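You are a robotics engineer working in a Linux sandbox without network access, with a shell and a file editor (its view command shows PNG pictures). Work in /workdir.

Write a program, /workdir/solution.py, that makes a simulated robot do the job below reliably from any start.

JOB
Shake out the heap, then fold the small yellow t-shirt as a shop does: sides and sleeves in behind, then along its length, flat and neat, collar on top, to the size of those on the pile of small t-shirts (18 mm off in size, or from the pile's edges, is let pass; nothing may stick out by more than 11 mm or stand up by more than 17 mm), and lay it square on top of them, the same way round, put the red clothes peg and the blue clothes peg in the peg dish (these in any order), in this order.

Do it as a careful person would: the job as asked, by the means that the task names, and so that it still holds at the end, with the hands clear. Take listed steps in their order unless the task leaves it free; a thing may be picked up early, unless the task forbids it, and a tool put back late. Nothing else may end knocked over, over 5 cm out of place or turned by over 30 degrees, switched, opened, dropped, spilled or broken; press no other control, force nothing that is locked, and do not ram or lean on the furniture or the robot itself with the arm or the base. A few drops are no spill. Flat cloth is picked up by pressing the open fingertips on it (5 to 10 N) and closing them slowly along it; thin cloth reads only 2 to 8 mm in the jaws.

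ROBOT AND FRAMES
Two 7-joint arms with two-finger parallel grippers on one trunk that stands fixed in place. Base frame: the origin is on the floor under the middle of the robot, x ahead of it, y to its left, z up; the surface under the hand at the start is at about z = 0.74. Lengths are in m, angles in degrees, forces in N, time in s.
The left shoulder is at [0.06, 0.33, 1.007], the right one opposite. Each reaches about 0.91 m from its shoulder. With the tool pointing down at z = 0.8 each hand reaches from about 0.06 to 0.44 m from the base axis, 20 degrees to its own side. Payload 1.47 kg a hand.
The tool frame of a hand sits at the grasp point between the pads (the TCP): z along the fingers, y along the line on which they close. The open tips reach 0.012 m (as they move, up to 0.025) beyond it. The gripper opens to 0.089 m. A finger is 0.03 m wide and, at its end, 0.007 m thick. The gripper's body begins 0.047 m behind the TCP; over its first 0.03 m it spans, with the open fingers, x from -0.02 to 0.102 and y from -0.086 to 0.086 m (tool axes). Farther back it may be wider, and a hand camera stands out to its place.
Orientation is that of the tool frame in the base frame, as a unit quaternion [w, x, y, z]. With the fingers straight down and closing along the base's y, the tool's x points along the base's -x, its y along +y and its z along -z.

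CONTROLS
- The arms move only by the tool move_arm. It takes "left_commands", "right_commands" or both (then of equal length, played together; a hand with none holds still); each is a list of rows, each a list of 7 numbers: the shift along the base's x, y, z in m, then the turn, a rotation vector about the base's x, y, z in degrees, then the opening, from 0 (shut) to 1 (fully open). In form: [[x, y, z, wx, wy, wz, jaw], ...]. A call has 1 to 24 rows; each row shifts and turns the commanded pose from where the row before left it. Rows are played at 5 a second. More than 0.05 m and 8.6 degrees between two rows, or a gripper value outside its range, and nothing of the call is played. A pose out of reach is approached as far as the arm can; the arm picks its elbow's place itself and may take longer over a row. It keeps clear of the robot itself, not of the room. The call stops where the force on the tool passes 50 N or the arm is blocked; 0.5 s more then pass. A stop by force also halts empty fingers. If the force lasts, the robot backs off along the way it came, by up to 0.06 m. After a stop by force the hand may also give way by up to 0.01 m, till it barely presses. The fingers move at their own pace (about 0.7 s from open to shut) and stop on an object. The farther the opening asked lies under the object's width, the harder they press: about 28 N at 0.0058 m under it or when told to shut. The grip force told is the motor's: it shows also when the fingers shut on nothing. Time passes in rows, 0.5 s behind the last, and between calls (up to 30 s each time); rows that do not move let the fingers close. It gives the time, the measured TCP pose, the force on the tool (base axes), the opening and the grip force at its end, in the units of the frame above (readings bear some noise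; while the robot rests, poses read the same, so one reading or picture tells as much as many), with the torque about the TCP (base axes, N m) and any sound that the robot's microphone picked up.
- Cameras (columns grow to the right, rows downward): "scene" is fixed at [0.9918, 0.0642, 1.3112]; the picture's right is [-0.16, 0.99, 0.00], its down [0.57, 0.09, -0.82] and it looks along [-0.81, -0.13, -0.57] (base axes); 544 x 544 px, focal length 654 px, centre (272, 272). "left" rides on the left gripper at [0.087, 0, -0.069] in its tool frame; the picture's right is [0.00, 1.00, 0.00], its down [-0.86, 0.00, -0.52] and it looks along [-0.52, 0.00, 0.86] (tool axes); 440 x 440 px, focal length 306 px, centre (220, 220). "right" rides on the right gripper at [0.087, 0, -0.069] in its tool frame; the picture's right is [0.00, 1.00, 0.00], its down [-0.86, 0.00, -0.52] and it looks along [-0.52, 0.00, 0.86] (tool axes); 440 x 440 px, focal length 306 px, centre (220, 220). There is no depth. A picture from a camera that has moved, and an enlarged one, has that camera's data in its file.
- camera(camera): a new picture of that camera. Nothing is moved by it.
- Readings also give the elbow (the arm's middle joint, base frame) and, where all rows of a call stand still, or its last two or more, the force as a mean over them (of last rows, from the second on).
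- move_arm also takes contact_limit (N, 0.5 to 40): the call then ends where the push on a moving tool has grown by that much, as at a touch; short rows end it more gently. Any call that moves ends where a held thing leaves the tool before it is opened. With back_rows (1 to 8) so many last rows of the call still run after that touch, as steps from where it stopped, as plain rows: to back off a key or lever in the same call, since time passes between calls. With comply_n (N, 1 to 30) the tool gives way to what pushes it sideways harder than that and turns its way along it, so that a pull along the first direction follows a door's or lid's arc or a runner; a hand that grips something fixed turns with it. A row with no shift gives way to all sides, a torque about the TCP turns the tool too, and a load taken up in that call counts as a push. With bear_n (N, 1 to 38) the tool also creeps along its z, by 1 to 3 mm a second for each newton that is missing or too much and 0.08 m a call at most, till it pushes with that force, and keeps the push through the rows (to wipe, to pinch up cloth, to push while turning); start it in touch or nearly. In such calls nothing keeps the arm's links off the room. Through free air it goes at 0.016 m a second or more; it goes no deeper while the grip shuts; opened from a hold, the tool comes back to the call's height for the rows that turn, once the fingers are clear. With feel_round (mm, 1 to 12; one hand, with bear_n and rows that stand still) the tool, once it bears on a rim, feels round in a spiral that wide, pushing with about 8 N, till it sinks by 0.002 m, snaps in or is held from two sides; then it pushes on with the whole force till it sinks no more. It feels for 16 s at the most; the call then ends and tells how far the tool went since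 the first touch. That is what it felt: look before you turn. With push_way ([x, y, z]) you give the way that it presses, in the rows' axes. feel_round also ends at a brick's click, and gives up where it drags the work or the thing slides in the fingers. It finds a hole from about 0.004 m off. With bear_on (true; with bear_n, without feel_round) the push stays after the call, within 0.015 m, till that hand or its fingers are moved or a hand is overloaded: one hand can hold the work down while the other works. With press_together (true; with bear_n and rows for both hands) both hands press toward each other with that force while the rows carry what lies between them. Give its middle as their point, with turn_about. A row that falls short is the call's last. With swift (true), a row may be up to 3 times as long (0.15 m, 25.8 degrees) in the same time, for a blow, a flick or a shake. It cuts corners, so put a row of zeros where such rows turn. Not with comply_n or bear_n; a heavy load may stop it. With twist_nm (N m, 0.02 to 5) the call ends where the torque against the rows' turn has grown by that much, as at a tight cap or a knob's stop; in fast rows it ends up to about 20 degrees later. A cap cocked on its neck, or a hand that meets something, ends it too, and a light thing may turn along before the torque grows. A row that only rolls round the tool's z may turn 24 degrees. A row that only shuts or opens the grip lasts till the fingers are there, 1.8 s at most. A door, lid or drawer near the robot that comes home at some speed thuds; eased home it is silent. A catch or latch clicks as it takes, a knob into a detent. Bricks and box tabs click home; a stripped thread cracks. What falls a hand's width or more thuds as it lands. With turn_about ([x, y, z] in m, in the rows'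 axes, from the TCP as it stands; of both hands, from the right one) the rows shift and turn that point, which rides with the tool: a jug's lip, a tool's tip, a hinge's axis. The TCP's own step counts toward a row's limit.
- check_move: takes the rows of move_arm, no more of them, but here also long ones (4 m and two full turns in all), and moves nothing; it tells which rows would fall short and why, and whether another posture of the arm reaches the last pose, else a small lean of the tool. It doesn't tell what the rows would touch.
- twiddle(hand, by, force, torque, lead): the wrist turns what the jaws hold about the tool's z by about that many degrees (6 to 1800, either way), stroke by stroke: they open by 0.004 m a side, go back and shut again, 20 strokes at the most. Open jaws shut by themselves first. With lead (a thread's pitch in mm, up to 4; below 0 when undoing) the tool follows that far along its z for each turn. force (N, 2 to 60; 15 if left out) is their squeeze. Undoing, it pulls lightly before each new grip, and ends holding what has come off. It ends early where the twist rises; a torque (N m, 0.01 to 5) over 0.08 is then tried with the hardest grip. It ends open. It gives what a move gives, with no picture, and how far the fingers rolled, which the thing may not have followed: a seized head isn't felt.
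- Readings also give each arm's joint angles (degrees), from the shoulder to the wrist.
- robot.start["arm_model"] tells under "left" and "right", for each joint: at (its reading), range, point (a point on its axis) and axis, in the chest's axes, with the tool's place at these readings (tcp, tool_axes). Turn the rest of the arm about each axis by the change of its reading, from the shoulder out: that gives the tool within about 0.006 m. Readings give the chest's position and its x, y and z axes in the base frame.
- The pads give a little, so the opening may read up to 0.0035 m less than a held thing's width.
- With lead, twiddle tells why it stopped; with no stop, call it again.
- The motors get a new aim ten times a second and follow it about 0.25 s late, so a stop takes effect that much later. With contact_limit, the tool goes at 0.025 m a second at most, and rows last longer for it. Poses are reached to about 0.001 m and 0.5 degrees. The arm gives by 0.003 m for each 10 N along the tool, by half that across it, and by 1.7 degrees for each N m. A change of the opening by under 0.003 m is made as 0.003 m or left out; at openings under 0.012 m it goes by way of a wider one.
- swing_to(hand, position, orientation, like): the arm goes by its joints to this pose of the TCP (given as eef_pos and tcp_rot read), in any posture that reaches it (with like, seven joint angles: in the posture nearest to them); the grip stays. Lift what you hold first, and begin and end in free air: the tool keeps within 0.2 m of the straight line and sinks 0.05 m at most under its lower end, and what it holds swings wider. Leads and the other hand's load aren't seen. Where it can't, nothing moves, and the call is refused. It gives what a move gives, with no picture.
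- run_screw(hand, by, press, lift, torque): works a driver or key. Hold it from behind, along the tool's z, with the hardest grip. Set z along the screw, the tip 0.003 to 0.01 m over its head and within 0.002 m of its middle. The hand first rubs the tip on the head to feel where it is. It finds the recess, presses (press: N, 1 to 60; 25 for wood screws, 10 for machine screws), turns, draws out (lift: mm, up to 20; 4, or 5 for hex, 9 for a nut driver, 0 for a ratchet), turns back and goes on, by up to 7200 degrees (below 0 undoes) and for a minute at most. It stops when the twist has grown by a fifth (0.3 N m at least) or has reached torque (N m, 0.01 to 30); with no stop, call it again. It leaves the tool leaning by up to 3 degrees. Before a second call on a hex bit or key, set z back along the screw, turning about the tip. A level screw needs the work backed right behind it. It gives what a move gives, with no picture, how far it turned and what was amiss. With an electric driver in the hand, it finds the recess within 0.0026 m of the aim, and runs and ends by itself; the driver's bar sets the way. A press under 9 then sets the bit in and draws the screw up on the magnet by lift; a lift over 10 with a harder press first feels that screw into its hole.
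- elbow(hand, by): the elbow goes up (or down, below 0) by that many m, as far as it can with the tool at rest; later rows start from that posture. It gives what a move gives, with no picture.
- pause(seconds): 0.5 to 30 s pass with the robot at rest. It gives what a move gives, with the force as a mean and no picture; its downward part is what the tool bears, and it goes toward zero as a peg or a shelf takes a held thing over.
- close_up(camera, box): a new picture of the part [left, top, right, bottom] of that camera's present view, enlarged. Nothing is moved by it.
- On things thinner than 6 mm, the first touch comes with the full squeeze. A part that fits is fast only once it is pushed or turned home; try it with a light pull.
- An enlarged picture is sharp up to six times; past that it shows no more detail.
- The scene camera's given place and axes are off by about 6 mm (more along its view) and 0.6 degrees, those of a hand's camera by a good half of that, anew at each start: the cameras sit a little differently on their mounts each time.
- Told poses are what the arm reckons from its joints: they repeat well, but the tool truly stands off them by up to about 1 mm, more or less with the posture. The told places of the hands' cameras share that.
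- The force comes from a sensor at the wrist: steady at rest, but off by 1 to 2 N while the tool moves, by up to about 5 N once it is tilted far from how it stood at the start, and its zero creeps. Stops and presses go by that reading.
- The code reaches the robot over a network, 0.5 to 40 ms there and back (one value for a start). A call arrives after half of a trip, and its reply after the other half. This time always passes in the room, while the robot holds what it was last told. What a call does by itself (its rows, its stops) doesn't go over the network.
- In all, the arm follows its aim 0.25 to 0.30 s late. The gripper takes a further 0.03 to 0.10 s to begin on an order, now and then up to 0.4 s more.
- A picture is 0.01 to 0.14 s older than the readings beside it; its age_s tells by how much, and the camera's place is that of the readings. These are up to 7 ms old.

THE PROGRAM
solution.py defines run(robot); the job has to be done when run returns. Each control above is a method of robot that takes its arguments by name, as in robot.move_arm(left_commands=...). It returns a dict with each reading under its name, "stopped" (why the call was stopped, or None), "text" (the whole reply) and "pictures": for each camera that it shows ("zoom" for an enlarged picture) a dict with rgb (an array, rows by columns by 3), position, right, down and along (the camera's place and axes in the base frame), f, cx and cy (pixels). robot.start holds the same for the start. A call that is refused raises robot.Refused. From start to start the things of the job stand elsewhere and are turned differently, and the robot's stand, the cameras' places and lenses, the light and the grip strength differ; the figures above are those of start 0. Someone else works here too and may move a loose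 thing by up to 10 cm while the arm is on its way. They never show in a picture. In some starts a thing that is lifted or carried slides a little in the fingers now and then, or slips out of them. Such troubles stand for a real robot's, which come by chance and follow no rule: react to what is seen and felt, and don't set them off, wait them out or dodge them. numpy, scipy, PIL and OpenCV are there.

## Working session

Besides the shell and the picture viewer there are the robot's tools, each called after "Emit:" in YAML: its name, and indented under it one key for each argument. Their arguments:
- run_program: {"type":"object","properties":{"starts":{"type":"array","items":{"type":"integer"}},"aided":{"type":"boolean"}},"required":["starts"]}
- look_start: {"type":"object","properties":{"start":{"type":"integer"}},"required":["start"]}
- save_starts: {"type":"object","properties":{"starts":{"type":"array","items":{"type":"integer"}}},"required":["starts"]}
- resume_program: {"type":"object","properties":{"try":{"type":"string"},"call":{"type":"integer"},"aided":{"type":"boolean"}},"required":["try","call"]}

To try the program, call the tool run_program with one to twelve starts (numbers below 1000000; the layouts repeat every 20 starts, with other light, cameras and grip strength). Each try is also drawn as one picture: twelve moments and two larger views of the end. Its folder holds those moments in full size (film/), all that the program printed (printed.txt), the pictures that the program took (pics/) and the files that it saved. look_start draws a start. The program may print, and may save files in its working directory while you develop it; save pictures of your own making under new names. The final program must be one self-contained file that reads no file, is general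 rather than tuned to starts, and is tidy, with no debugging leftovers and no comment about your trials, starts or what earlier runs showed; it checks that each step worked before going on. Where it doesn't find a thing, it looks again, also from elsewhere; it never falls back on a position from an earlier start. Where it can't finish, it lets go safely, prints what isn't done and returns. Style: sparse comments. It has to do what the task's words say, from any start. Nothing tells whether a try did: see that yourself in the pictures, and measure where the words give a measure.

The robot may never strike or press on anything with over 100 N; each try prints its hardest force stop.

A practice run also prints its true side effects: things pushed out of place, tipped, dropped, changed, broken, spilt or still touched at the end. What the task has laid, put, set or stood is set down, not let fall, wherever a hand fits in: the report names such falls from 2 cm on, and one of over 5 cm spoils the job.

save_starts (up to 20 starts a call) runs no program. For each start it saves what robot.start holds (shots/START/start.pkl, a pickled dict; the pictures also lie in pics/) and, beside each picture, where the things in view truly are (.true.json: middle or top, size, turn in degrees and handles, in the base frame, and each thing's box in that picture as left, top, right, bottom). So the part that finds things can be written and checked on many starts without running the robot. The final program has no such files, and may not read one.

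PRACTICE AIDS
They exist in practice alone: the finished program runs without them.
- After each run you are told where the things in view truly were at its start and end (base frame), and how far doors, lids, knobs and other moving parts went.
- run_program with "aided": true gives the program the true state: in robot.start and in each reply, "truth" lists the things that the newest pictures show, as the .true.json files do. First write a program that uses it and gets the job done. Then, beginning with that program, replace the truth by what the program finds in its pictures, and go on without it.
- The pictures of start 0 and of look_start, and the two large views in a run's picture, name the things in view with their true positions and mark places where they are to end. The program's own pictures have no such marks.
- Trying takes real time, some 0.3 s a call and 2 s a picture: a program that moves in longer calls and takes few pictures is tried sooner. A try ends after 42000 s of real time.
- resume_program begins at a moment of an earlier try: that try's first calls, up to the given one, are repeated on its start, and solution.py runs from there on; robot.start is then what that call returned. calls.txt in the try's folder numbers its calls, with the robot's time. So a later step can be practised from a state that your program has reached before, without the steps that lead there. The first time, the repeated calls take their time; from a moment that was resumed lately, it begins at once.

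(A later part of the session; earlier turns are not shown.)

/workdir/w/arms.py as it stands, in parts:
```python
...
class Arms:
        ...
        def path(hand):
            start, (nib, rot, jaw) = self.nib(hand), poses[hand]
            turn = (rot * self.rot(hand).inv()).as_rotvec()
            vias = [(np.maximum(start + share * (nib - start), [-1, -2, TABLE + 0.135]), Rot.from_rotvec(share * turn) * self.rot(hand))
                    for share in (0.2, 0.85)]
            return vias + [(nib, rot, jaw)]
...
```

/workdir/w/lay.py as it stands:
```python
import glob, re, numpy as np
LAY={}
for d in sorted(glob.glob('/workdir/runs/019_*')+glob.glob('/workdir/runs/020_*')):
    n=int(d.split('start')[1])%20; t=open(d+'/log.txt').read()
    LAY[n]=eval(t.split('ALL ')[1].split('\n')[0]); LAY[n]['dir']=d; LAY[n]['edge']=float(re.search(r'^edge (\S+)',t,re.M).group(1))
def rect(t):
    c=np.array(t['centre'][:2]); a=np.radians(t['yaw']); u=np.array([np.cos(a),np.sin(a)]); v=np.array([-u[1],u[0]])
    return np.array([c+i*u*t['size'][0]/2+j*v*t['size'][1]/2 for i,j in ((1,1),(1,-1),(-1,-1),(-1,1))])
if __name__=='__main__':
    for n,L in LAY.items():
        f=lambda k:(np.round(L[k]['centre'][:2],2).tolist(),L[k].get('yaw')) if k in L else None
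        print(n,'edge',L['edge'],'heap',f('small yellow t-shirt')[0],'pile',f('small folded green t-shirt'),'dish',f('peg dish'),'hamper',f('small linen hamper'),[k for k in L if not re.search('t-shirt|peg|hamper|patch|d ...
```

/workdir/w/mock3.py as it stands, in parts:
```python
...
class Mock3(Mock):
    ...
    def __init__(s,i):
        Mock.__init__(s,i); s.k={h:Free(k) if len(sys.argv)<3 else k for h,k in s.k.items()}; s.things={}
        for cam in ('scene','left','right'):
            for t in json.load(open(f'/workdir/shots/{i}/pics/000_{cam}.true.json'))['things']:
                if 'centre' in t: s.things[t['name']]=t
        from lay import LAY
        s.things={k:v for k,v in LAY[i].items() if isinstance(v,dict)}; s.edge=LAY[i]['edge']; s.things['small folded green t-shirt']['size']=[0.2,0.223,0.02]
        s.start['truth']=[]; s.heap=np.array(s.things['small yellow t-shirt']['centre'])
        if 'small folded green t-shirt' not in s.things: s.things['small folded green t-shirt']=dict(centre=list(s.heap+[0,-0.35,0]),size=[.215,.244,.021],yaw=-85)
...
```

```bash
cd /workdir; cat > w/ev.py <<'E'
import sys,re
for d in sys.argv[1:]:
    print('==',d); L=open(f'/workdir/runs/{d}/log.txt').read().split('\n'); last=''
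    for l in L:
        if l.startswith('#'): last=l; shown=False
        elif l.startswith('     >'):
            if 'do_pegs.park' in last or re.search(r'\] (park|let_go)',last): continue
            if not shown: print(re.sub(r' F\[[^]]*\]| w0\.\d+|do_shirt\.|/\d+','',last)[:190]); shown=True
            print('     ',l[7:].replace('out of reach, approached as far as the arm can','OOR')[:200])
E
python3 w/ev.py 021_start300 021_start302 021_start306 021_start309 021_start312 021_start316
```

```text
== 021_start300
#147 [252.8s] fold_side.home.park.travel.raise_elbow r:[ 0.422 -0.269  1.261] J[ 39 -40 -13 114 -24  76  27]
      right hand OOR: row 1
#159 [274.7s] stack.find_pile.find.peek.travel.raise_elbow r:[ 0.475 -0.535  1.072] J[-23 -23  -8 133  18  44 -41]
      right hand OOR: row 1
#188 [329.2s] stack.push_pile.find_pile.find.peek.travel.raise_elbow r:[ 0.352 -0.5    1.072] J[-28 -50 -10 149  13  55 -42]
      right hand OOR: row 1
#198 [342.5s] stack.packet.find.peek.travel.raise_elbow r:[ 0.496 -0.162  1.048] J[  0 -24  23 137  -4  36  26]
      right hand OOR: row 1
#209 [367.2s] stack.packet.find.peek.travel.raise_elbow r:[ 0.345 -0.493  1.088] J[-36 -51  -4 147  19  60 -45]
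      right hand OOR: row 1
== 021_start302
#12 [17.2s] survey.survey.find_pile.find.peek.travel.raise_elbow r:[ 0.364 -0.628  1.073] J[-44 -26 -10 132  25  56 -65]
      right hand OOR: row 1
#15 [21.1s] survey.survey.home.park.travel.raise_elbow r:[ 0.422 -0.3    1.26 ] J[-19 -42  13 115  13  73  -7]
      right hand OOR: row 1
#24 [37.8s] survey.home.park.travel.raise_elbow r:[ 0.422 -0.3    1.26 ] J[-17 -42  12 115  12  72  -6]
      right hand OOR: row 1
#82 [145.3s] fold_side.home.park.travel l:[0.541 0.128 1.024] J[  44   52  -65   49 -131  -95  176] r:[ 0.422 -0.3    1.26 ] J[  5 -40   1 116  -3  71   6]
      left hand OOR: row 6 (row 6: joint 6, 7 at its end (1 is at the shoulder); short by 0.05 m and 7.0 degrees)
#83 [146.0s] fold_side.home.park.travel l:[0.541 0.131 1.025] J[  44   52  -65   49 -131  -95  175]
      left hand OOR: row 1 (row 1: joint 6, 7 at its end (1 is at the shoulder); short by 0.007 m and 1.0 degrees)
#92 [170.7s] fold_length.home.park.travel.raise_elbow r:[ 0.421 -0.3    1.261] J[ 22 -40  -8 115 -14  73  15]
      right hand OOR: row 1
#97 [175.6s] stack.find_pile.find.peek.travel.raise_elbow r:[ 0.362 -0.64   1.074] J[-29 -26 -24 131  18  54 -60]
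      right hand OOR: row 1
#112 [206.3s] stack.turn_round.packet.find.peek.travel.raise_elbow r:[ 0.422 -0.23   1.047] J[ 36 -44 -13 150 -30  47  40]
      right hand OOR: row 1
#120 [218.8s] stack.push_pile.find_pile.find.peek.travel.raise_elbow r:[ 0.318 -0.501  1.073] J[-41 -54  -5 151  20  62 -51]
      right hand OOR: row 1
#123 [221.6s] stack.packet.find.peek.travel.raise_elbow r:[ 0.421 -0.23   1.048] J[  3 -45  14 152   3  42  15]
      right hand OOR: row 1
#131 [238.0s] stack.lay_on_pile.fake_release.release l:[ 0.266 -0.444  0.821] J[ 64  61  18  61 -25  30 171] r:[ 0.287 -0.594  0.828] J[-41  -9  -8 153  -2  36  31]
      left hand OOR: row 3 (row 3: the arm would meet the other arm; short by 0.009 m and 0.0 degrees)
#134 [244.1s] stack.packet.find.peek.travel.raise_elbow r:[ 0.324 -0.504  1.089] J[-44 -52  -3 147  22  64 -52]
      right hand OOR: row 1
#138 [247.6s] restore_pile.push_pile.travel.raise_elbow r:[ 0.342 -0.368  0.865] J[-18 -34  25 166  -9  43  88]
      right hand OOR: row 1
#144 [257.9s] restore_pile.push_pile.find_pile.packet.find.peek.travel.raise_elbow r:[ 0.36  -0.615  1.089] J[-36 -30 -16 132  19  57 -59]
      right hand OOR: row 1
#147 [261.8s] restore_pile.push_pile.travel.raise_elbow r:[ 0.383 -0.456  0.864] J[-39 -15  28 151 -19  45 106]
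      right hand OOR: row 1
#153 [271.5s] restore_pile.push_pile.find_pile.packet.find.peek.travel.raise_elbow r:[ 0.351 -0.643  1.089] J[-38 -26 -18 129  21  58 -64]
      right hand OOR: row 1
== 021_start306
#73 [124.9s] fold_side.home.park.travel.raise_elbow r:[ 0.464 -0.289  1.262] J[  1 -32   4 111   0  69   5]
      right hand OOR: row 1
#99 [177.6s] stack.turn_round.packet.find.peek.travel.raise_elbow r:[ 0.51  -0.215  1.047] J[ 37 -24 -18 138 -28  38  36]
      right hand OOR: row 1
#121 [216.9s] stack.push_pile.find_pile.find.peek.travel.raise_elbow r:[ 0.464 -0.429  1.073] J[ 147   35 -167  141   25   46  -34]
      right hand OOR: row 1
#124 [220.5s] stack.packet.find.peek.travel.raise_elbow r:[ 0.51  -0.171  1.048] J[ 175   23 -154  136   -2   35   24]
      right hand OOR: row 1
#138 [247.0s] restore_pile.push_pile.travel.raise_elbow r:[ 0.44  -0.294  0.864] J[ 150    9 -136  144  -20   46  108]
      right hand OOR: row 1
#144 [257.8s] restore_pile.push_pile.find_pile.packet.find.peek.travel.raise_elbow r:[ 0.589 -0.64   1.089] J[  97  -10 -128  100   12   48  -39]
      right hand OOR: row 1
#152 [269.9s] restore_pile.push_pile.find_pile.packet.find.peek.travel.raise_elbow r:[ 0.586 -0.671  1.089] J[  92  -17 -123   95    4   50  -38]
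      right hand OOR: row 1
#174 [304.1s] restore_pile.push_pile.find_pile.packet.find.peek.travel.raise_elbow r:[ 0.607 -0.676  1.088] J[ 108  -18 -139   90    7   51  -39]
      right hand OOR: row 1
#189 [327.7s] restore_pile.push_pile.find_pile.packet.find.peek.travel.raise_elbow r:[ 0.613 -0.681  1.089] J[ 127  -16 -162   87   16   52  -44]
      right hand OOR: row 1
== 021_start309
#98 [178.8s] stack.turn_round.packet.find.peek.travel.raise_elbow r:[ 0.51  -0.21   1.048] J[ 163   27 -149  138   11   35    8]
      right hand OOR: row 1
#113 [205.0s] stack.push_pile.find_pile.find.peek.travel.raise_elbow r:[ 0.479 -0.426  1.072] J[ 147   33 -166  140   25   44  -33]
      right hand OOR: row 1
#121 [216.5s] stack.push_pile.find_pile.find.peek.travel.raise_elbow r:[ 0.465 -0.43   1.073] J[ 146   35 -166  141   26   46  -34]
      right hand OOR: row 1
#124 [219.3s] stack.packet.find.peek.travel.raise_elbow r:[ 0.509 -0.191  1.048] J[ 175   24 -157  137   -1   35   19]
      right hand OOR: row 1
#138 [245.7s] restore_pile.push_pile.travel.raise_elbow r:[ 0.472 -0.288  0.865] J[110   4 -96 137 -22  47 108]
      right hand OOR: row 1
#144 [257.8s] restore_pile.push_pile.find_pile.packet.find.peek.travel.raise_elbow r:[ 0.548 -0.619  1.089] J[ 35  -6 -69 110  16  47 -42]
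      right hand OOR: row 1
== 021_start312
#47 [80.8s] spread.both.carry l:[ 0.652 -0.038  0.811] J[ 27  54   8  64  -8  59 -40] r:[ 0.769 -0.541  0.807] J[-23  55  11  66 -12  45  65]
      stopped in row 10 (right hand): the force on the tool passed its limit at 50 N (the readings are from after the stop); the commanded pose is now the measured one
#73 [126.9s] fold_side.home.park.travel.raise_elbow r:[ 0.459 -0.279  1.26 ] J[-12 -34  13 111   7  69   0]
      right hand OOR: row 1
#106 [191.7s] stack.turn_round.packet.find.peek.travel.raise_elbow r:[ 0.52  -0.16   1.048] J[ 65 -22 -36 131 -40  44  51]
      right hand OOR: row 1
#117 [210.0s] stack.push_pile r:[ 0.709 -0.372  0.767] J[ 150  -56 -141   77  -38   59    6]
      stopped in row 3 (right hand): the force on the tool changed by as much as was asked; the commanded pose now lies on the row's line, as far along as the tool got
#120 [214.2s] stack.push_pile.find_pile.find.peek.travel.raise_elbow r:[ 0.506 -0.42   1.074] J[ 138   29 -156  136   30   44  -34]
      right hand OOR: row 1
#124 [220.8s] stack.push_pile r:[ 0.707 -0.363  0.768] J[ 151  -56 -142   77  -37   60    8]
      stopped in row 3 (right hand): the force on the tool changed by as much as was asked; the commanded pose now lies on the row's line, as far along as the tool got
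#127 [225.7s] stack.push_pile.find_pile.find.peek.travel.raise_elbow r:[ 0.504 -0.419  1.072] J[ 144   28 -161  136   26   43  -32]
      right hand OOR: row 1
#131 [231.6s] stack.push_pile r:[ 0.705 -0.362  0.767] J[ 151  -55 -142   79  -37   58    7]
      stopped in row 3 (right hand): the force on the tool changed by as much as was asked; the commanded pose now lies on the row's line, as far along as the tool got
#134 [236.5s] stack.push_pile.find_pile.find.peek.travel.raise_elbow r:[ 0.504 -0.42   1.073] J[ 148   28 -165  136   24   42  -30]
      right hand OOR: row 1
#138 [243.2s] stack.push_pile r:[ 0.704 -0.362  0.768] J[ 151  -55 -142   79  -37   58    7]
      stopped in row 3 (right hand): the force on the tool changed by as much as was asked; the commanded pose now lies on the row's line, as far along as the tool got
#141 [248.9s] stack.push_pile.find_pile.find.peek.travel.raise_elbow r:[ 0.502 -0.422  1.073] J[ 138   30 -156  136   31   45  -35]
      right hand OOR: row 1
#145 [254.2s] stack.push_pile r:[ 0.703 -0.363  0.768] J[ 151  -55 -142   79  -36   58    7]
      stopped in row 3 (right hand): the force on the tool changed by as much as was asked; the commanded pose now lies on the row's line, as far along as the tool got
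#148 [258.5s] stack.push_pile.find_pile.find.peek.travel.raise_elbow r:[ 0.501 -0.42   1.073] J[ 139   30 -157  136   30   45  -34]
      right hand OOR: row 1
#151 [262.0s] stack.packet.find.peek.travel.raise_elbow r:[ 0.52  -0.162  1.048] J[ 165   22 -145  133    2   35   20]
      right hand OOR: row 1
#165 [290.7s] restore_pile.push_pile.travel.raise_elbow r:[ 0.497 -0.288  0.866] J[ 86  13 -74 132 -11  46 101]
      right hand OOR: row 1
== 021_start316
#105 [191.0s] stack.turn_round.packet.find.peek.travel.raise_elbow r:[ 0.518 -0.16   1.048] J[ 51 -19 -24 132 -33  41  46]
      right hand OOR: row 1
#116 [211.5s] stack.push_pile r:[ 0.785 -0.376  0.767] J[  9  66 -27  54  29  59 -22]
      stopped in row 3 (right hand): the force on the tool changed by as much as was asked; the commanded pose now lies on the row's line, as far along as the tool got
#122 [222.3s] stack.push_pile r:[ 0.783 -0.377  0.768] J[ 10  66 -28  54  30  60 -23]
      stopped in row 3 (right hand): the force on the tool changed by as much as was asked; the commanded pose now lies on the row's line, as far along as the tool got
#128 [231.7s] stack.push_pile r:[ 0.78  -0.378  0.768] J[ 10  64 -26  56  28  59 -22]
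      stopped in row 3 (right hand): the force on the tool changed by as much as was asked; the commanded pose now lies on the row's line, as far along as the tool got
#134 [241.5s] stack.push_pile r:[ 0.779 -0.377  0.769] J[ 10  65 -27  56  30  60 -23]
      stopped in row 3 (right hand): the force on the tool changed by as much as was asked; the commanded pose now lies on the row's line, as far along as the tool got
#140 [250.4s] stack.push_pile r:[ 0.777 -0.378  0.77 ] J[ 11  64 -29  57  31  59 -23]
      stopped in row 3 (right hand): the force on the tool changed by as much as was asked; the commanded pose now lies on the row's line, as far along as the tool got
#150 [267.7s] stack.lay_on_pile.both.carry l:[ 0.724 -0.288  1.028] J[ 42  79   3  22  -5   3 141] r:[ 0.753 -0.448  1.044] J[  1  34 -17  64  11  65  68]
      left hand OOR: row 9 (row 9: the arm is stretched; short by 0.008 m and 0.0 degrees)
#151 [268.9s] stack.lay_on_pile.both.carry l:[ 0.714 -0.298  1.012] J[ 44  82   0  20  -1   3 140] r:[ 0.739 -0.459  1.019] J[ -1  37 -17  61  11  71  68]
      left hand OOR: row 1 (row 1: the arm is stretched; short by 0.011 m and 0.0 degrees)
```

```bash
cd /workdir; for n in 312 316 309 306; do echo == $n; grep -E "^push|^pile|^berth|thing small folded" runs/021_start$n/log.txt | sed 's/np.float64//g; s/array//g; s/small folded//; s/t-shirt//' | cut -c1-150; done
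```

```text
== 312
   thing  green  [0.678, -0.606, 0.771] -70.0 0
   thing  blue  [0.681, -0.61, 0.75] -72.0 0
pile [ 0.675 -0.608] 18.9437 [0.231 0.206]
   thing  green  [0.674, -0.608, 0.771] -69.0 0
   thing  blue  [0.678, -0.612, 0.75] -72.0 0
pile [ 0.671 -0.61 ] 19.9573 [0.23  0.205]
berth [ 0.534 -0.43 ] [ 0.579 -0.16 ] 20
push (-24, 12) (([ 0.737, -0.695]), (109.9572721081839)) to [ 0.531 -0.432] 20.0
   thing  green  [0.569, -0.418, 0.771] -80.0 0
   thing  blue  [0.591, -0.446, 0.75] -87.0 0
pile [ 0.564 -0.42 ] 9.7808 [0.23  0.205]
push (0, 0) (([ 0.674, -0.378]), (189.78082220300396)) to [ 0.534 -0.428] 20.0
pile [ 0.563 -0.42 ] 8.8409 [0.23  0.205]
push (0, 0) (([ 0.672, -0.367]), (188.84090818708836)) to [ 0.534 -0.43 ] 19.0699
pile [ 0.562 -0.42 ] 9.2443 [0.23  0.205]
push (0, 0) (([ 0.671, -0.367]), (189.24426306897)) to [ 0.534 -0.43 ] 19.282
pile [ 0.56 -0.42] 9.0986 [0.23  0.205]
push (0, 0) (([ 0.669, -0.369]), (189.09862981549597)) to [ 0.534 -0.43 ] 18.7457
pile [ 0.559 -0.42 ] 9.2598 [0.23  0.205]
push (0, 0) (([ 0.668, -0.369]), (189.25975515294718)) to [ 0.534 -0.429] 18.7253
pile [ 0.558 -0.421] 9.2591 [0.23  0.205]
pile [ 0.558 -0.421] 9.1746 [0.23  0.205]
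push (20, 0) (([ 0.503, -0.326]), (279.1745740106028)) to [ 0.664 -0.586] 19.9573
   thing  green  [0.65, -0.581, 0.771] -75.0 0
   thing  blue  [0.654, -0.561, 0.75] -79.0 0
pile [ 0.647 -0.584] 13.7236 [0.23  0.205]
push (20, 0) (([ 0.564, -0.498]), (283.7235972065405)) to [ 0.67  -0.611] 19.9573
   thing  green  [0.665, -0.619, 0.771] -74.0 0
   thing  blue  [0.669, -0.599, 0.75] -78.0 0
pile [ 0.661 -0.621] 14.6802 [0.23  0.205]
push (20, 0) (([ 0.566, -0.711]), (14.680222323548314)) to [ 0.672 -0.612] 19.9573
   thing  green  [0.676, -0.616, 0.771] -72.0 0
   thing  blue  [0.673, -0.598, 0.75] -77.0 0
pile [ 0.673 -0.618] 17.1462 [0.23  0.205]
push (20, 0) (([ 0.565, -0.658]), (17.14618408509143)) to [ 0.676 -0.617] 19.9573
   thing  green  [0.682, -0.613, 0.771] -70.0 0
   thing  blue  [0.678, -0.595, 0.75] -75.0 0
pile [ 0.678 -0.615] 18.8792 [0.23  0.205]
push (20, 0) (([ 0.57 , -0.655]), (18.879225641668846)) to [ 0.681 -0.614] 19.9573
   thing  green  [0.686, -0.61, 0.771] -69.0 0
   thing  blue  [0.682, -0.593, 0.75] -74.0 0
pile [ 0.683 -0.613] 20.1801 [0.23  0.205]
push (20, 0) (([ 0.648, -0.516]), (290.1800622756148)) to [ 0.684 -0.616] 19.9573
   thing  green  [0.691, -0.623, 0.771] -69.0 0
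   thing  blue  [0.686, -0.605, 0.75] -74.0 0
pile [ 0.687 -0.625] 19.7667 [0.23  0.205]
push (20, 0) (([ 0.579, -0.664]), (19.766735024281125)) to [ 0.69  -0.624] 19.9573
   thing  green  [0.694, -0.62, 0.771] -68.0 0
   thing  blue  [0.69, -0.603, 0.75] -74.0 0
pile [ 0.691 -0.622] 20.5184 [0.23  0.205]
== 316
   thing  green  [0.679, -0.662, 0.771] -108.0 0
   thing  blue  [0.675, -0.67, 0.75] -111.0 0
pile [ 0.675 -0.659] -18.1282 [0.232 0.207]
pile [ 0.675 -0.659] -18.178 [0.233 0.207]
berth [ 0.517 -0.43 ] [ 0.577 -0.16 ] 15
push (-36, 12) (([ 0.688, -0.773]), (71.82202293192096)) to [ 0.6   -0.405] 15.0
   thing  green  [0.636, -0.405, 0.771] -83.0 0
   thing  blue  [0.657, -0.445, 0.75] -98.0 0
pile [ 0.632 -0.403] 6.5629 [0.233 0.207]
push (-6, 0) (([ 0.747, -0.382]), (186.5629004970155)) to [ 0.516 -0.425] 15.0
pile [ 0.63  -0.403] 6.5782 [0.233 0.207]
push (-6, 0) (([ 0.745, -0.382]), (186.5781566941695)) to [ 0.516 -0.425] 15.0
pile [ 0.628 -0.403] 6.6458 [0.233 0.207]
push (-6, 0) (([ 0.743, -0.381]), (186.64578677250068)) to [ 0.516 -0.424] 15.0
pile [ 0.627 -0.403] 6.5125 [0.233 0.207]
push (-6, 0) (([ 0.742, -0.381]), (186.5125189560587)) to [ 0.516 -0.424] 15.0
pile [ 0.625 -0.403] 6.5056 [0.233 0.207]
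push (-6, 0) (([ 0.74 , -0.382]), (186.50556760308086)) to [ 0.516 -0.424] 15.0
pile [ 0.625 -0.403] 6.4589 [0.233 0.207]
pile [ 0.625 -0.403] 6.3612 [0.233 0.207]
push (20, 0) (([ 0.591, -0.302]), (276.3611907992775)) to [ 0.674 -0.633] -18.178
   thing  green  [0.665, -0.621, 0.771] -113.0 0
   thing  blue  [0.679, -0.61, 0.75] -113.0 0
pile [ 0.66  -0.617] -23.2163 [0.233 0.207]
push (20, 0) (([ 0.648, -0.499]), (246.78367332005405)) to [ 0.663 -0.66 ] -18.178
   thing  green  [0.654, -0.665, 0.771] -114.0 0
   thing  blue  [0.668, -0.654, 0.75] -114.0 0
pile [ 0.649 -0.661] -24.2761 [0.233 0.207]
push (20, 0) (([ 0.516, -0.673]), (-24.27611872638797)) to [ 0.675 -0.66 ] -18.178
   thing  green  [0.673, -0.671, 0.771] -113.0 0
   thing  blue  [0.674, -0.656, 0.75] -114.0 0
pile [ 0.668 -0.667] -23.1774 [0.233 0.207]
push (-6, 0) (([ 0.595, -0.748]), (66.8225912259359)) to [ 0.675 -0.659] -18.178
   thing  green  [0.68, -0.66, 0.771] -110.0 0
pile [ 0.674 -0.657] -19.4449 [0.233 0.207]
== 309
   thing  green  [0.609, -0.644, 0.771] -77.0 0
   thing  blue  [0.611, -0.646, 0.75] -80.0 0
pile [ 0.613 -0.644] 11.5019 [0.233 0.206]
pile [ 0.613 -0.644] 11.4854 [0.233 0.206]
berth [ 0.523 -0.43 ] [ 0.568 -0.19 ] 15
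push (0, 12) (([ 0.645, -0.742]), (101.48535867121599)) to [ 0.536 -0.425] 15.0
   thing  green  [0.555, -0.42, 0.771] -82.0 0
   thing  blue  [0.564, -0.437, 0.75] -85.0 0
pile [ 0.557 -0.419] 7.4247 [0.233 0.206]
push (0, 0) (([ 0.669, -0.375]), (187.4246563982468)) to [ 0.523 -0.429] 15.0
   thing  green  [0.518, -0.423, 0.771] -78.0 0
   thing  blue  [0.53, -0.438, 0.75] -81.0 0
pile [ 0.521 -0.422] 11.3042 [0.233 0.206]
pile [ 0.521 -0.422] 11.3068 [0.233 0.206]
push (20, 0) (([ 0.48 , -0.326]), (281.30681872822385)) to [ 0.606 -0.619] 11.4854
   thing  green  [0.589, -0.615, 0.771] -83.0 0
   thing  blue  [0.594, -0.596, 0.75] -83.0 0
pile [ 0.593 -0.613] 5.3431 [0.233 0.206]
push (20, 0) (([ 0.524, -0.516]), (275.3430661266099)) to [ 0.612 -0.644] 11.4854
   thing  green  [0.597, -0.653, 0.771] -84.0 0
   thing  blue  [0.601, -0.635, 0.75] -84.0 0
pile [ 0.601 -0.652] 5.246 [0.233 0.206]
push (20, 0) (([ 0.491, -0.728]), (5.246025194923481)) to [ 0.613 -0.644] 11.4854
   thing  green  [0.615, -0.652, 0.771] -81.0 0
   thing  blue  [0.611, -0.633, 0.75] -82.0 0
pile [ 0.618 -0.651] 7.9619 [0.233 0.206]
push (20, 0) (([ 0.504, -0.675]), (7.961853470235651)) to [ 0.621 -0.651] 11.4854
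   thing  green  [0.623, -0.65, 0.771] -79.0 0
   thing  blue  [0.619, -0.632, 0.75] -80.0 0
pile [ 0.627 -0.65 ] 10.495 [0.233 0.206]
push (20, 0) (([ 0.606, -0.549]), (280.4950410315806)) to [ 0.627 -0.653] 11.4854
   thing  green  [0.621, -0.662, 0.771] -80.0 0
   thing  blue  [0.617, -0.644, 0.75] -82.0 0
pile [ 0.624 -0.662] 8.4868 [0.233 0.206]
push (20, 0) (([ 0.51 , -0.685]), (8.486798264506975)) to [ 0.627 -0.661] 11.4854
   thing  green  [0.631, -0.66, 0.771] -78.0 0
   thing  blue  [0.626, -0.642, 0.75] -79.0 0
pile [ 0.634 -0.659] 11.3256 [0.233 0.206]
push (20, 0) (([ 0.52 , -0.682]), (11.325602256618469)) to [ 0.637 -0.659] 11.4854
   thing  green  [0.64, -0.656, 0.771] -77.0 0
   thing  blue  [0.636, -0.639, 0.75] -78.0 0
pile [ 0.643 -0.656] 12.0881 [0.233 0.206]
== 306
   thing  green  [0.647, -0.671, 0.771] -82.0 0
   thing  blue  [0.65, -0.673, 0.75] -84.0 0
pile [ 0.649 -0.668] 7.4131 [0.232 0.206]
pile [ 0.648 -0.668] 7.5882 [0.232 0.207]
berth [ 0.523 -0.43 ] [ 0.568 -0.17 ] 15
push (-24, 12) (([ 0.698, -0.766]), (97.5881660825208)) to [ 0.517 -0.433] 15.0
   thing  green  [0.553, -0.42, 0.771] -86.0 0
   thing  blue  [0.567, -0.454, 0.75] -92.0 0
pile [ 0.552 -0.417] 3.588 [0.232 0.207]
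push (0, 0) (([ 0.664, -0.363]), (183.587972459837)) to [ 0.522 -0.428] 13.8144
   thing  green  [0.508, -0.428, 0.771] -79.0 0
   thing  blue  [0.529, -0.455, 0.75] -86.0 0
pile [ 0.509 -0.426] 10.1176 [0.232 0.207]
pile [ 0.509 -0.426] 10.0809 [0.232 0.207]
push (20, 0) (([ 0.446, -0.332]), (280.0809048367434)) to [ 0.647 -0.64 ] 7.5882
   thing  green  [0.623, -0.636, 0.771] -88.0 0
   thing  blue  [0.62, -0.617, 0.75] -89.0 0
pile [ 0.624 -0.633] 1.0019 [0.232 0.207]
push (20, 0) (([ 0.561, -0.531]), (271.00194810230005)) to [ 0.644 -0.67 ] 7.5882
   thing  green  [0.631, -0.682, 0.771] -87.0 0
   thing  blue  [0.629, -0.664, 0.75] -87.0 0
pile [ 0.633 -0.679] 2.4829 [0.232 0.207]
push (20, 0) (([ 0.52 , -0.747]), (2.482876961133891)) to [ 0.649 -0.67 ] 7.5882
   thing  green  [0.651, -0.679, 0.771] -84.0 0
   thing  blue  [0.643, -0.66, 0.75] -85.0 0
pile [ 0.653 -0.676] 5.0333 [0.232 0.207]
push (20, 0) (([ 0.538, -0.692]), (5.033320730496556)) to [ 0.656 -0.676] 7.5882
   thing  green  [0.662, -0.675, 0.771] -81.0 0
   thing  blue  [0.654, -0.654, 0.75] -83.0 0
pile [ 0.665 -0.672] 7.6283 [0.232 0.207]
push (20, 0) (([ 0.652, -0.57 ]), (277.6282621487289)) to [ 0.666 -0.675] 7.5882
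   thing  green  [0.661, -0.684, 0.771] -83.0 0
   thing  blue  [0.654, -0.665, 0.75] -84.0 0
pile [ 0.663 -0.681] 5.8475 [0.232 0.207]
push (20, 0) (([ 0.548, -0.697]), (5.847491753132142)) to [ 0.666 -0.681] 7.5882
   thing  green  [0.668, -0.683, 0.771] -81.0 0
   thing  blue  [0.661, -0.663, 0.75] -83.0 0
pile [ 0.67  -0.679] 7.6026 [0.232 0.207]
push (20, 0) (([ 0.657, -0.576]), (277.60257687139364)) to [ 0.671 -0.682] 7.5882
   thing  green  [0.668, -0.688, 0.771] -82.0 0
   thing  blue  [0.661, -0.669, 0.75] -83.0 0
pile [ 0.669 -0.686] 6.5066 [0.232 0.207]
```

```bash
cd /workdir; python3 w/ev.py 021_start314 021_start317 | cut -c1-220 | head -70; for n in 314 317; do echo == $n; grep -E "^push|^pile|^berth|thing small folded" runs/021_start$n/log.txt | sed 's/np.float64//g; s/array//g; s/small folded//; s/t-shirt//' | cut -c1-150 | head -24; done
```

```text
== 021_start314
#10 [17.1s] survey.survey.find_pile.find.peek.travel.raise_elbow r:[ 0.42  -0.544  1.073] J[-25 -32 -11 138  16  48 -44]
      right hand OOR: row 1
#13 [21.9s] survey.survey.home.park.travel.raise_elbow r:[ 0.421 -0.262  1.259] J[-13 -41  15 115  10  72   0]
      right hand OOR: row 1
#22 [39.5s] survey.home.park.travel.raise_elbow r:[ 0.422 -0.26   1.26 ] J[ -5 -40  11 114   4  72   5]
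      right hand OOR: row 1
#54 [95.8s] spread.pinch l:[ 0.361 -0.153  0.793] J[ 48  32  12 104  -9  45 -12] r:[ 0.439 -0.463  0.835] J[-21   0   2 142   0  39  57]
      stopped in row 10 (right hand): the held thing left the tool; the commanded pose is now the measured one
#65 [112.6s] spread.both.carry l:[ 0.409 -0.027  0.786] J[ 35  22  11 122  -7  37 -37] r:[ 0.44  -0.434  0.801] J[-19   3   4 145  -1  31  73]
      stopped in row 12 (right hand): the force on the tool passed its limit at 50 N (the readings are from after the stop); the commanded pose is now the measured one
#75 [130.7s] fold_side.home.park.travel.raise_elbow r:[ 0.422 -0.26   1.26 ] J[ -8 -40  12 114   6  72   4]
      right hand OOR: row 1
#108 [202.2s] stack.turn_round.packet.find.peek.travel.raise_elbow r:[ 0.481 -0.19   1.048] J[ 50 -29 -24 139 -36  44  47]
      right hand OOR: row 1
#111 [205.5s] stack.push_pile.travel.raise_elbow r:[ 0.609 -0.59   0.86 ] J[ -6  35 -24  90  16  59 -24]
      right hand OOR: row 1
#117 [215.1s] stack.push_pile.find_pile.find.peek.travel.raise_elbow r:[ 0.352 -0.51   1.073] J[-26 -49 -13 148  10  54 -40]
      right hand OOR: row 1
#127 [228.3s] stack.packet.find.peek.travel.raise_elbow r:[ 0.481 -0.19   1.048] J[  0 -29  20 141  -1  37  21]
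      right hand OOR: row 1
#141 [254.4s] restore_pile.push_pile.travel.raise_elbow r:[ 0.242 -0.442  0.865] J[-12 -89 -57 181 -48  70 -25]
      right hand OOR: row 1
#142 [255.4s] restore_pile.push_pile r:[ 0.242 -0.442  0.835] J[  -5 -116  -83  181  -77   96  -15]
      right hand OOR: row 2 (row 2: joint 2, 4 at its end (1 is at the shoulder); short by 0.025 m and 0.0 degrees)
#143 [256.3s] restore_pile.push_pile r:[ 0.243 -0.443  0.826] J[  -6 -116  -87  181  -81   97  -15]
      right hand OOR: row 1 (row 1: joint 2, 4 at its end (1 is at the shoulder); short by 0.01 m and 0.0 degrees)
#144 [257.1s] restore_pile.push_pile r:[ 0.243 -0.444  0.823] J[  -6 -115  -88  181  -82   96  -16]
      right hand OOR: row 1 (row 1: joint 2, 4 at its end (1 is at the shoulder); short by 0.018 m and 0.0 degrees)
#147 [262.3s] restore_pile.push_pile.find_pile.packet.find.peek.travel.raise_elbow r:[ 0.403 -0.508  1.089] J[-25 -39  -9 141  14  52 -40]
      right hand OOR: row 1
#152 [268.4s] restore_pile.push_pile.travel.raise_elbow r:[ 0.241 -0.441  0.865] J[-11 -91 -58 181 -50  72 -24]
      right hand OOR: row 1
#153 [269.5s] restore_pile.push_pile r:[ 0.243 -0.443  0.829] J[  -6 -116  -86  181  -80   97  -15]
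      right hand OOR: row 2 (row 2: joint 2, 4 at its end (1 is at the shoulder); short by 0.019 m and 0.0 degrees)
#154 [270.2s] restore_pile.push_pile r:[ 0.242 -0.444  0.827] J[  -6 -115  -87  181  -80   96  -16]
      right hand OOR: row 1 (row 1: joint 2, 4 at its end (1 is at the shoulder); short by 0.014 m and 0.0 degrees)
#155 [271.0s] restore_pile.push_pile r:[ 0.244 -0.444  0.824] J[  -6 -116  -89  181  -82   97  -15]
      right hand OOR: row 1 (row 1: joint 2, 4 at its end (1 is at the shoulder); short by 0.019 m and 0.0 degrees)
#158 [276.3s] restore_pile.push_pile.find_pile.packet.find.peek.travel.raise_elbow r:[ 0.404 -0.507  1.089] J[-32 -38  -3 141  19  53 -43]
      right hand OOR: row 1
#163 [281.1s] restore_pile.push_pile.travel.raise_elbow r:[ 0.242 -0.442  0.864] J[-13 -88 -57 181 -48  69 -26]
      right hand OOR: row 1
#164 [282.1s] restore_pile.push_pile r:[ 0.242 -0.442  0.834] J[  -6 -116  -84  181  -78   96  -16]
      right hand OOR: row 2 (row 2: joint 2, 4 at its end (1 is at the shoulder); short by 0.024 m and 0.0 degrees)
#165 [282.9s] restore_pile.push_pile r:[ 0.242 -0.442  0.832] J[  -7 -115  -85  181  -78   96  -16]
      right hand OOR: row 1 (row 1: joint 2, 4 at its end (1 is at the shoulder); short by 0.015 m and 0.0 degrees)
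#166 [283.8s] restore_pile.push_pile r:[ 0.243 -0.443  0.828] J[  -6 -115  -87  181  -80   96  -16]
      right hand OOR: row 1 (row 1: joint 2, 4 at its end (1 is at the shoulder); short by 0.02 m and 0.0 degrees)
#169 [288.8s] restore_pile.push_pile.find_pile.packet.find.peek.travel.raise_elbow r:[ 0.404 -0.509  1.088] J[-17 -40 -15 141   8  51 -34]
      right hand OOR: row 1
#174 [293.9s] restore_pile.push_pile.travel.raise_elbow r:[ 0.241 -0.441  0.864] J[-11 -91 -59 181 -51  72 -24]
      right hand OOR: row 1
#175 [294.9s] restore_pile.push_pile r:[ 0.243 -0.443  0.829] J[  -6 -116  -86  181  -80   96  -15]
      right hand OOR: row 2 (row 2: joint 2, 4 at its end (1 is at the shoulder); short by 0.019 m and 0.0 degrees)
#176 [295.6s] restore_pile.push_pile r:[ 0.243 -0.443  0.827] J[  -6 -115  -87  181  -81   96  -15]
      right hand OOR: row 1 (row 1: joint 2, 4 at its end (1 is at the shoulder); short by 0.014 m and 0.0 degrees)
#177 [296.4s] restore_pile.push_pile r:[ 0.244 -0.444  0.823] J[  -6 -116  -90  181  -83   97  -16]
      right hand OOR: row 1 (row 1: joint 2, 4 at its end (1 is at the shoulder); short by 0.018 m and 0.0 degrees)
#180 [301.5s] restore_pile.push_pile.find_pile.packet.find.peek.travel.raise_elbow r:[ 0.404 -0.508  1.088] J[-21 -40 -12 142  11  51 -37]
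      right hand OOR: row 1
#185 [306.5s] restore_pile.push_pile.travel.raise_elbow r:[ 0.241 -0.441  0.865] J[-12 -90 -58 181 -50  71 -24]
      right hand OOR: row 1
#186 [308.3s] restore_pile.push_pile r:[ 0.241 -0.442  0.835] J[  -6 -115  -83  181  -77   96  -15]
      right hand OOR: row 2 (row 2: joint 2, 4 at its end (1 is at the shoulder); short by 0.025 m and 0.0 degrees)
#187 [309.2s] restore_pile.push_pile r:[ 0.242 -0.444  0.826] J[  -6 -116  -87  181  -81   97  -16]
      right hand OOR: row 1 (row 1: joint 2, 4 at its end (1 is at the shoulder); short by 0.01 m and 0.0 degrees)
#188 [310.0s] restore_pile.push_pile r:[ 0.243 -0.444  0.822] J[  -6 -116  -90  181  -83   97  -16]
      right hand OOR: row 1 (row 1: joint 2, 4 at its end (1 is at the shoulder); short by 0.018 m and 0.0 degrees)
#191 [314.5s] restore_pile.push_pile.find_pile.packet.find.peek.travel.raise_elbow r:[ 0.405 -0.507  1.089] J[-24 -39 -10 141  14  52 -39]
== 314
   thing  green  [0.473, -0.537, 0.771] -101.0 0
   thing  blue  [0.469, -0.55, 0.75] -104.0 0
pile [ 0.473 -0.535] -11.6714 [0.229 0.204]
   thing  green  [0.466, -0.541, 0.771] -101.0 0
pile [ 0.467 -0.538] -11.016 [0.229 0.203]
berth [ 0.42 -0.49] [ 0.54 -0.19] 10
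push (0, 0) (([ 0.575, -0.582]), (168.9840058053146)) to [ 0.41 -0.51] 5.6835
   thing  green  [0.409, -0.521, 0.771] -83.0 0
   thing  blue  [0.417, -0.523, 0.75] -87.0 0
pile [ 0.408 -0.519] 6.1763 [0.229 0.203]
push (0, 0) (([ 0.383, -0.624]), (96.17628919970295)) to [ 0.417 -0.489] 10.0
   thing  green  [0.407, -0.489, 0.771] -77.0 0
   thing  blue  [0.415, -0.487, 0.75] -81.0 0
pile [ 0.408 -0.488] 12.3607 [0.229 0.203]
pile [ 0.408 -0.488] 12.334 [0.229 0.203]
push (20, 0) (([ 0.279, -0.433]), (12.3339709045659)) to [ 0.463 -0.507] -3.2699
pile [ 0.408 -0.488] 12.1417 [0.229 0.203]
push (20, 0) (([ 0.279, -0.433]), (12.141688040981496)) to [ 0.463 -0.508] -3.415
pile [ 0.408 -0.488] 12.3648 [0.229 0.203]
push (20, 0) (([ 0.279, -0.433]), (12.364789562857306)) to [ 0.463 -0.507] -3.2884
pile [ 0.408 -0.488] 12.1581 [0.229 0.203]
push (20, 0) (([ 0.279, -0.433]), (12.15809638429897)) to [ 0.463 -0.508] -3.3992
pile [ 0.408 -0.488] 12.292 [0.229 0.203]
push (20, 0) (([ 0.279, -0.433]), (12.291972430956038)) to [ 0.463 -0.507] -3.3027
== 317
   thing  green  [0.482, -0.561, 0.771] -100.0 0
   thing  blue  [0.478, -0.574, 0.75] -103.0 0
pile [ 0.484 -0.565] -10.7048 [0.235 0.209]
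pile [ 0.483 -0.564] -10.8683 [0.234 0.21 ]
berth [ 0.413 -0.49 ] [ 0.54 -0.19] 10
push (20, 0) (([ 0.533, -0.681]), (79.13174846509972)) to [ 0.445 -0.476] 10.0
   thing  green  [0.468, -0.476, 0.771] -87.0 0
   thing  blue  [0.47, -0.498, 0.75] -91.0 0
pile [ 0.47 -0.48] 2.6825 [0.234 0.21 ]
push (0, 0) (([ 0.586, -0.448]), (182.6824757472798)) to [ 0.414 -0.493] 10.0
   thing  green  [0.41, -0.484, 0.771] -83.0 0
   thing  blue  [0.422, -0.502, 0.75] -86.0 0
pile [ 0.412 -0.488] 6.5674 [0.234 0.21 ]
pile [ 0.412 -0.488] 6.5671 [0.234 0.21 ]
push (20, 0) (([ 0.287, -0.426]), (6.567055596586323)) to [ 0.485 -0.524] -10.8683
pile [ 0.412 -0.488] 6.5337 [0.234 0.21 ]
push (20, 0) (([ 0.287, -0.426]), (6.533653030441552)) to [ 0.485 -0.524] -10.8683
pile [ 0.412 -0.488] 6.5121 [0.234 0.21 ]
push (20, 0) (([ 0.287, -0.426]), (6.512093410129995)) to [ 0.485 -0.524] -10.8683
pile [ 0.412 -0.488] 6.4849 [0.234 0.21 ]
push (20, 0) (([ 0.287, -0.426]), (6.484936621458846)) to [ 0.485 -0.524] -10.8683
pile [ 0.412 -0.488] 6.6182 [0.234 0.21 ]
push (20, 0) (([ 0.287, -0.426]), (6.618182435384188)) to [ 0.485 -0.524] -10.8683
pile [ 0.412 -0.488] 6.5833 [0.234 0.21 ]
```

```bash
cd /workdir; python3 - <<'E'
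import sys; sys.path.insert(0,'w')
from lay import *
print(LAY[9]['small folded green t-shirt'], LAY[9]['small folded blue t-shirt'])
E
for n in 309 302; do echo == $n; grep -E "^push|thing small folded|push_pile( |\.travel )" runs/021_start$n/log.txt | sed 's/np.float64//g; s/array//g; s/small folded//; s/t-shirt//; s/do_shirt.//' | cut -c1-170 | head -36; done
```

```text
{'name': 'small folded green t-shirt', 'centre': [0.609, -0.644, 0.771], 'size': [0.215, 0.244, 0.021], 'yaw': -77.0, 'tilt': 0, 'foot_top_z': [0.761, 0.781]} {'name': 'small folded blue t-shirt', 'centre': [0.611, -0.646, 0.75], 'size': [0.215, 0.244, 0.021], 'yaw': -80.0, 'tilt': 0, 'foot_top_z': [0.738, 0.762]}
== 309
   thing  green  [0.609, -0.644, 0.771] -77.0 0
   thing  blue  [0.611, -0.646, 0.75] -80.0 0
push (0, 12) (([ 0.645, -0.742]), (101.48535867121599)) to [ 0.536 -0.425] 15.0
#107 [193.6s/1531] stack.push_pile.travel r:[ 0.646 -0.777  0.87 ] F[0.8 0.8 0.9] w0.0888 J[ 130  -61 -155   45  -14   69   44]
#108 [194.5s/1533] stack.push_pile r:[ 0.648 -0.777  0.813] F[ 0.6  0.5 -0.3] w0.0888 J[ 128  -64 -154   50  -15   62   44]
#109 [196.8s/1540] stack.push_pile r:[ 0.647 -0.778  0.769] F[0.2 0.4 0.1] w0.0888 J[ 127  -69 -150   50  -21   58   46]
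#110 [200.3s/1565] stack.push_pile r:[ 0.579 -0.557  0.772] F[ 0.3  0.6 -0.1] w0.0888 J[ 119  -36 -143  114  -25   29   64]
#111 [201.4s/1570] stack.push_pile r:[ 0.579 -0.557  0.872] F[ 0.1  0.6 -0.6] w0.0888 J[ 112  -26 -134  112  -15   41   59]
   thing  green  [0.555, -0.42, 0.771] -82.0 0
   thing  blue  [0.564, -0.437, 0.75] -85.0 0
push (0, 0) (([ 0.669, -0.375]), (187.4246563982468)) to [ 0.523 -0.429] 15.0
#115 [206.6s/1589] stack.push_pile.travel r:[ 0.703 -0.369  0.86 ] F[ 0.1  0.4 -0.6] w0.0888 J[ 151  -47 -142   76  -30   68    5]
#116 [207.6s/1593] stack.push_pile r:[ 0.703 -0.372  0.805] F[0.  0.3 0. ] w0.0888 J[ 150  -51 -142   79  -33   61    6]
#117 [210.0s/1601] stack.push_pile r:[ 0.703 -0.37   0.76 ] F[ 0.1  0.5 -0.4] w0.0888 J[ 152  -55 -145   79  -34   57    7]
#118 [211.8s/1611] stack.push_pile r:[ 0.661 -0.363  0.763] F[ 0.4  0.3 -0.3] w0.0888 J[ 146  -48 -141   93  -36   52    4]
#119 [213.7s/1619] stack.push_pile r:[ 0.661 -0.362  0.863] F[-0.2  0.5 -0.3] w0.0888 J[ 143  -40 -135   90  -30   63    0]
   thing  green  [0.518, -0.423, 0.771] -78.0 0
   thing  blue  [0.53, -0.438, 0.75] -81.0 0
push (20, 0) (([ 0.48 , -0.326]), (281.30681872822385)) to [ 0.606 -0.619] 11.4854
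#137 [244.0s/1731] restore_pile.push_pile.travel r:[ 0.472 -0.288  0.865] F[ 0.   0.1 -0.6] w0.0888 J[102  54 -93 135  42  56  61]
#139 [246.8s/1740] restore_pile.push_pile r:[ 0.471 -0.288  0.809] F[ 0.2  0.4 -0.2] w0.0888 J[ 130  -16 -115  137  -49   49  130]
#140 [249.2s/1746] restore_pile.push_pile r:[ 0.473 -0.288  0.764] F[ 0.2  0.4 -0.2] w0.0888 J[ 137  -26 -124  136  -61   49  138]
#141 [252.5s/1768] restore_pile.push_pile r:[ 0.556 -0.487  0.767] F[ 0.2  0.  -0.1] w0.0888 J[ 125  -34 -135  120  -66   46  115]
#142 [254.4s/1773] restore_pile.push_pile r:[ 0.557 -0.485  0.867] F[ 0.3  0.4 -0.4] w0.0888 J[ 117  -22 -124  120  -50   51  101]
   thing  green  [0.589, -0.615, 0.771] -83.0 0
   thing  blue  [0.594, -0.596, 0.75] -83.0 0
push (20, 0) (([ 0.524, -0.516]), (275.3430661266099)) to [ 0.612 -0.644] 11.4854
#146 [259.7s/1792] restore_pile.push_pile.travel r:[ 0.52  -0.478  0.864] F[ 0.5  0.3 -0.2] w0.0888 J[  8   8 -19 128 -26  41  93]
#147 [260.6s/1795] restore_pile.push_pile r:[ 0.521 -0.479  0.81 ] F[-0.1  0.  -0.2] w0.0888 J[  7  15 -20 130 -27  32  96]
#148 [263.0s/1802] restore_pile.push_pile r:[ 0.521 -0.478  0.764] F[0.2 0.3 0. ] w0.0888 J[  6  22 -20 130 -27  25  97]
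#149 [265.0s/1811] restore_pile.push_pile r:[ 0.526 -0.516  0.767] F[-0.1  0.5 -0.4] w0.0888 J[  2  23 -20 129 -28  22  88]
#150 [266.1s/1814] restore_pile.push_pile r:[ 0.525 -0.516  0.867] F[ 0.1  0.4 -0.7] w0.0888 J[  2   9 -19 128 -25  37  81]
   thing  green  [0.597, -0.653, 0.771] -84.0 0
   thing  blue  [0.601, -0.635, 0.75] -84.0 0
push (20, 0) (([ 0.491, -0.728]), (5.246025194923481)) to [ 0.613 -0.644] 11.4854
#153 [269.4s/1825] restore_pile.push_pile.travel r:[ 0.452 -0.733  0.864] F[0.5 0.8 0.1] w0.0888 J[-21  21 -31 114  42  43 -86]
== 302
   thing  green  [0.421, -0.639, 0.771] -100.0 0
   thing  blue  [0.418, -0.654, 0.75] -102.0 0
push (0, 0) (([ 0.45 , -0.751]), (79.54585479449646)) to [ 0.376 -0.502] 10.0
#114 [208.4s/1521] stack.push_pile.travel r:[ 0.444 -0.787  0.862] F[ 0.6 -0.1  1.4] w0.0888 J[-15  40 -46  92  31  63  32]
#115 [209.5s/1526] stack.push_pile r:[ 0.444 -0.783  0.803] F[ 0.4 -0.1 -0.2] w0.0888 J[-16  43 -42  95  35  55  30]
#116 [211.8s/1533] stack.push_pile r:[ 0.445 -0.785  0.76 ] F[ 0.3  0.  -0.3] w0.0888 J[-18  48 -39  95  37  51  28]
#117 [214.5s/1549] stack.push_pile r:[ 0.448 -0.629  0.763] F[ 0.1 -0.2 -0.2] w0.0888 J[  2  30 -40 122  31  38  20]
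#118 [215.7s/1554] stack.push_pile r:[ 0.447 -0.629  0.863] F[0.4 0.  0.3] w0.0888 J[ 10  17 -50 121  17  50  30]
   thing  green  [0.382, -0.502, 0.771] -78.0 0
   thing  blue  [0.384, -0.504, 0.75] -80.0 0
push (20, 0) (([ 0.349, -0.406]), (281.0341113268618)) to [ 0.418 -0.615] -10.4541
#137 [245.9s/1673] restore_pile.push_pile.travel r:[ 0.341 -0.369  0.864] F[ 0.6 -0.1  0.2] w0.0888 J[-56 -66  69 162  48  58  46]
#139 [248.6s/1681] restore_pile.push_pile r:[ 0.342 -0.368  0.809] F[ 0.4 -0.1 -0.1] w0.0888 J[-27 -22  33 169 -17  29  98]
#140 [250.9s/1688] restore_pile.push_pile r:[ 0.343 -0.37   0.765] F[ 0.3 -0.3 -0.2] w0.0888 J[-46 -10  46 167 -40  20 116]
#141 [253.6s/1704] restore_pile.push_pile r:[ 0.431 -0.473  0.767] F[ 0.2 -0.4  0. ] w0.0888 J[-53  14  38 142 -52  38 129]
#142 [254.8s/1708] restore_pile.push_pile r:[ 0.43  -0.473  0.867] F[ 0.3 -0.3 -0.2] w0.0888 J[-55  -7  42 142 -22  45 104]
   thing  green  [0.402, -0.605, 0.771] -104.0 0
   thing  blue  [0.399, -0.609, 0.75] -103.0 0
push (20, 0) (([ 0.374, -0.492]), (255.63866187805738)) to [ 0.409 -0.643] -10.4541
#146 [260.3s/1726] restore_pile.push_pile.travel r:[ 0.384 -0.455  0.864] F[ 0.2 -0.4  0. ] w0.0888 J[-79 -35  70 151  18  45  78]
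#148 [262.8s/1735] restore_pile.push_pile r:[ 0.384 -0.455  0.809] F[ 0.3 -0.2  0.2] w0.0888 J[-43  -5  30 152 -30  36 117]
#149 [265.1s/1741] restore_pile.push_pile r:[ 0.383 -0.456  0.765] F[ 0.2 -0.6  0.1] w0.0888 J[-44   5  29 151 -46  32 130]
#150 [266.9s/1749] restore_pile.push_pile r:[ 0.381 -0.495  0.767] F[ 0.  -0.3 -0.1] w0.0888 J[-46   5  24 151 -50  29 124]
#151 [268.2s/1753] restore_pile.push_pile r:[ 0.381 -0.494  0.867] F[ 0.4 -0.3  0. ] w0.0888 J[-42 -15  24 151 -21  41  98]
   thing  green  [0.398, -0.636, 0.771] -107.0 0
   thing  blue  [0.395, -0.639, 0.75] -105.0 0
push (20, 0) (([ 0.279, -0.629]), (-17.216343691561384)) to [ 0.421 -0.64 ] -10.4541
#155 [273.0s/1769] restore_pile.push_pile.travel r:[ 0.242 -0.618  0.864] F[ 0.3 -0.1 -0.7] w0.0888 J[-48 -25 -16 164  16  27 -60]
#156 [274.0s/1773] restore_pile.push_pile r:[ 0.243 -0.618  0.809] F[ 0.4  0.3 -0.3] w0.0888 J[-34 -13 -27 165  33  15 -75]
#157 [276.3s/1780] restore_pile.push_pile r:[ 0.243 -0.617  0.764] F[ 0.2  0.  -0.1] w0.0888 J[ -18    1  -36  159   72   13 -106]
#158 [278.1s/1788] restore_pile.push_pile r:[ 0.266 -0.64   0.768] F[ 0.4 -0.1  0.1] w0.0888 J[ -19    5  -37  153   67   19 -108]
#159 [279.4s/1792] restore_pile.push_pile r:[ 0.266 -0.639  0.868] F[ 0.4  0.1 -0.3] w0.0888 J[-33 -20 -30 157  13  28 -64]
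   thing  green  [0.42, -0.64, 0.771] -101.0 0
   thing  blue  [0.416, -0.645, 0.75] -100.0 0
```

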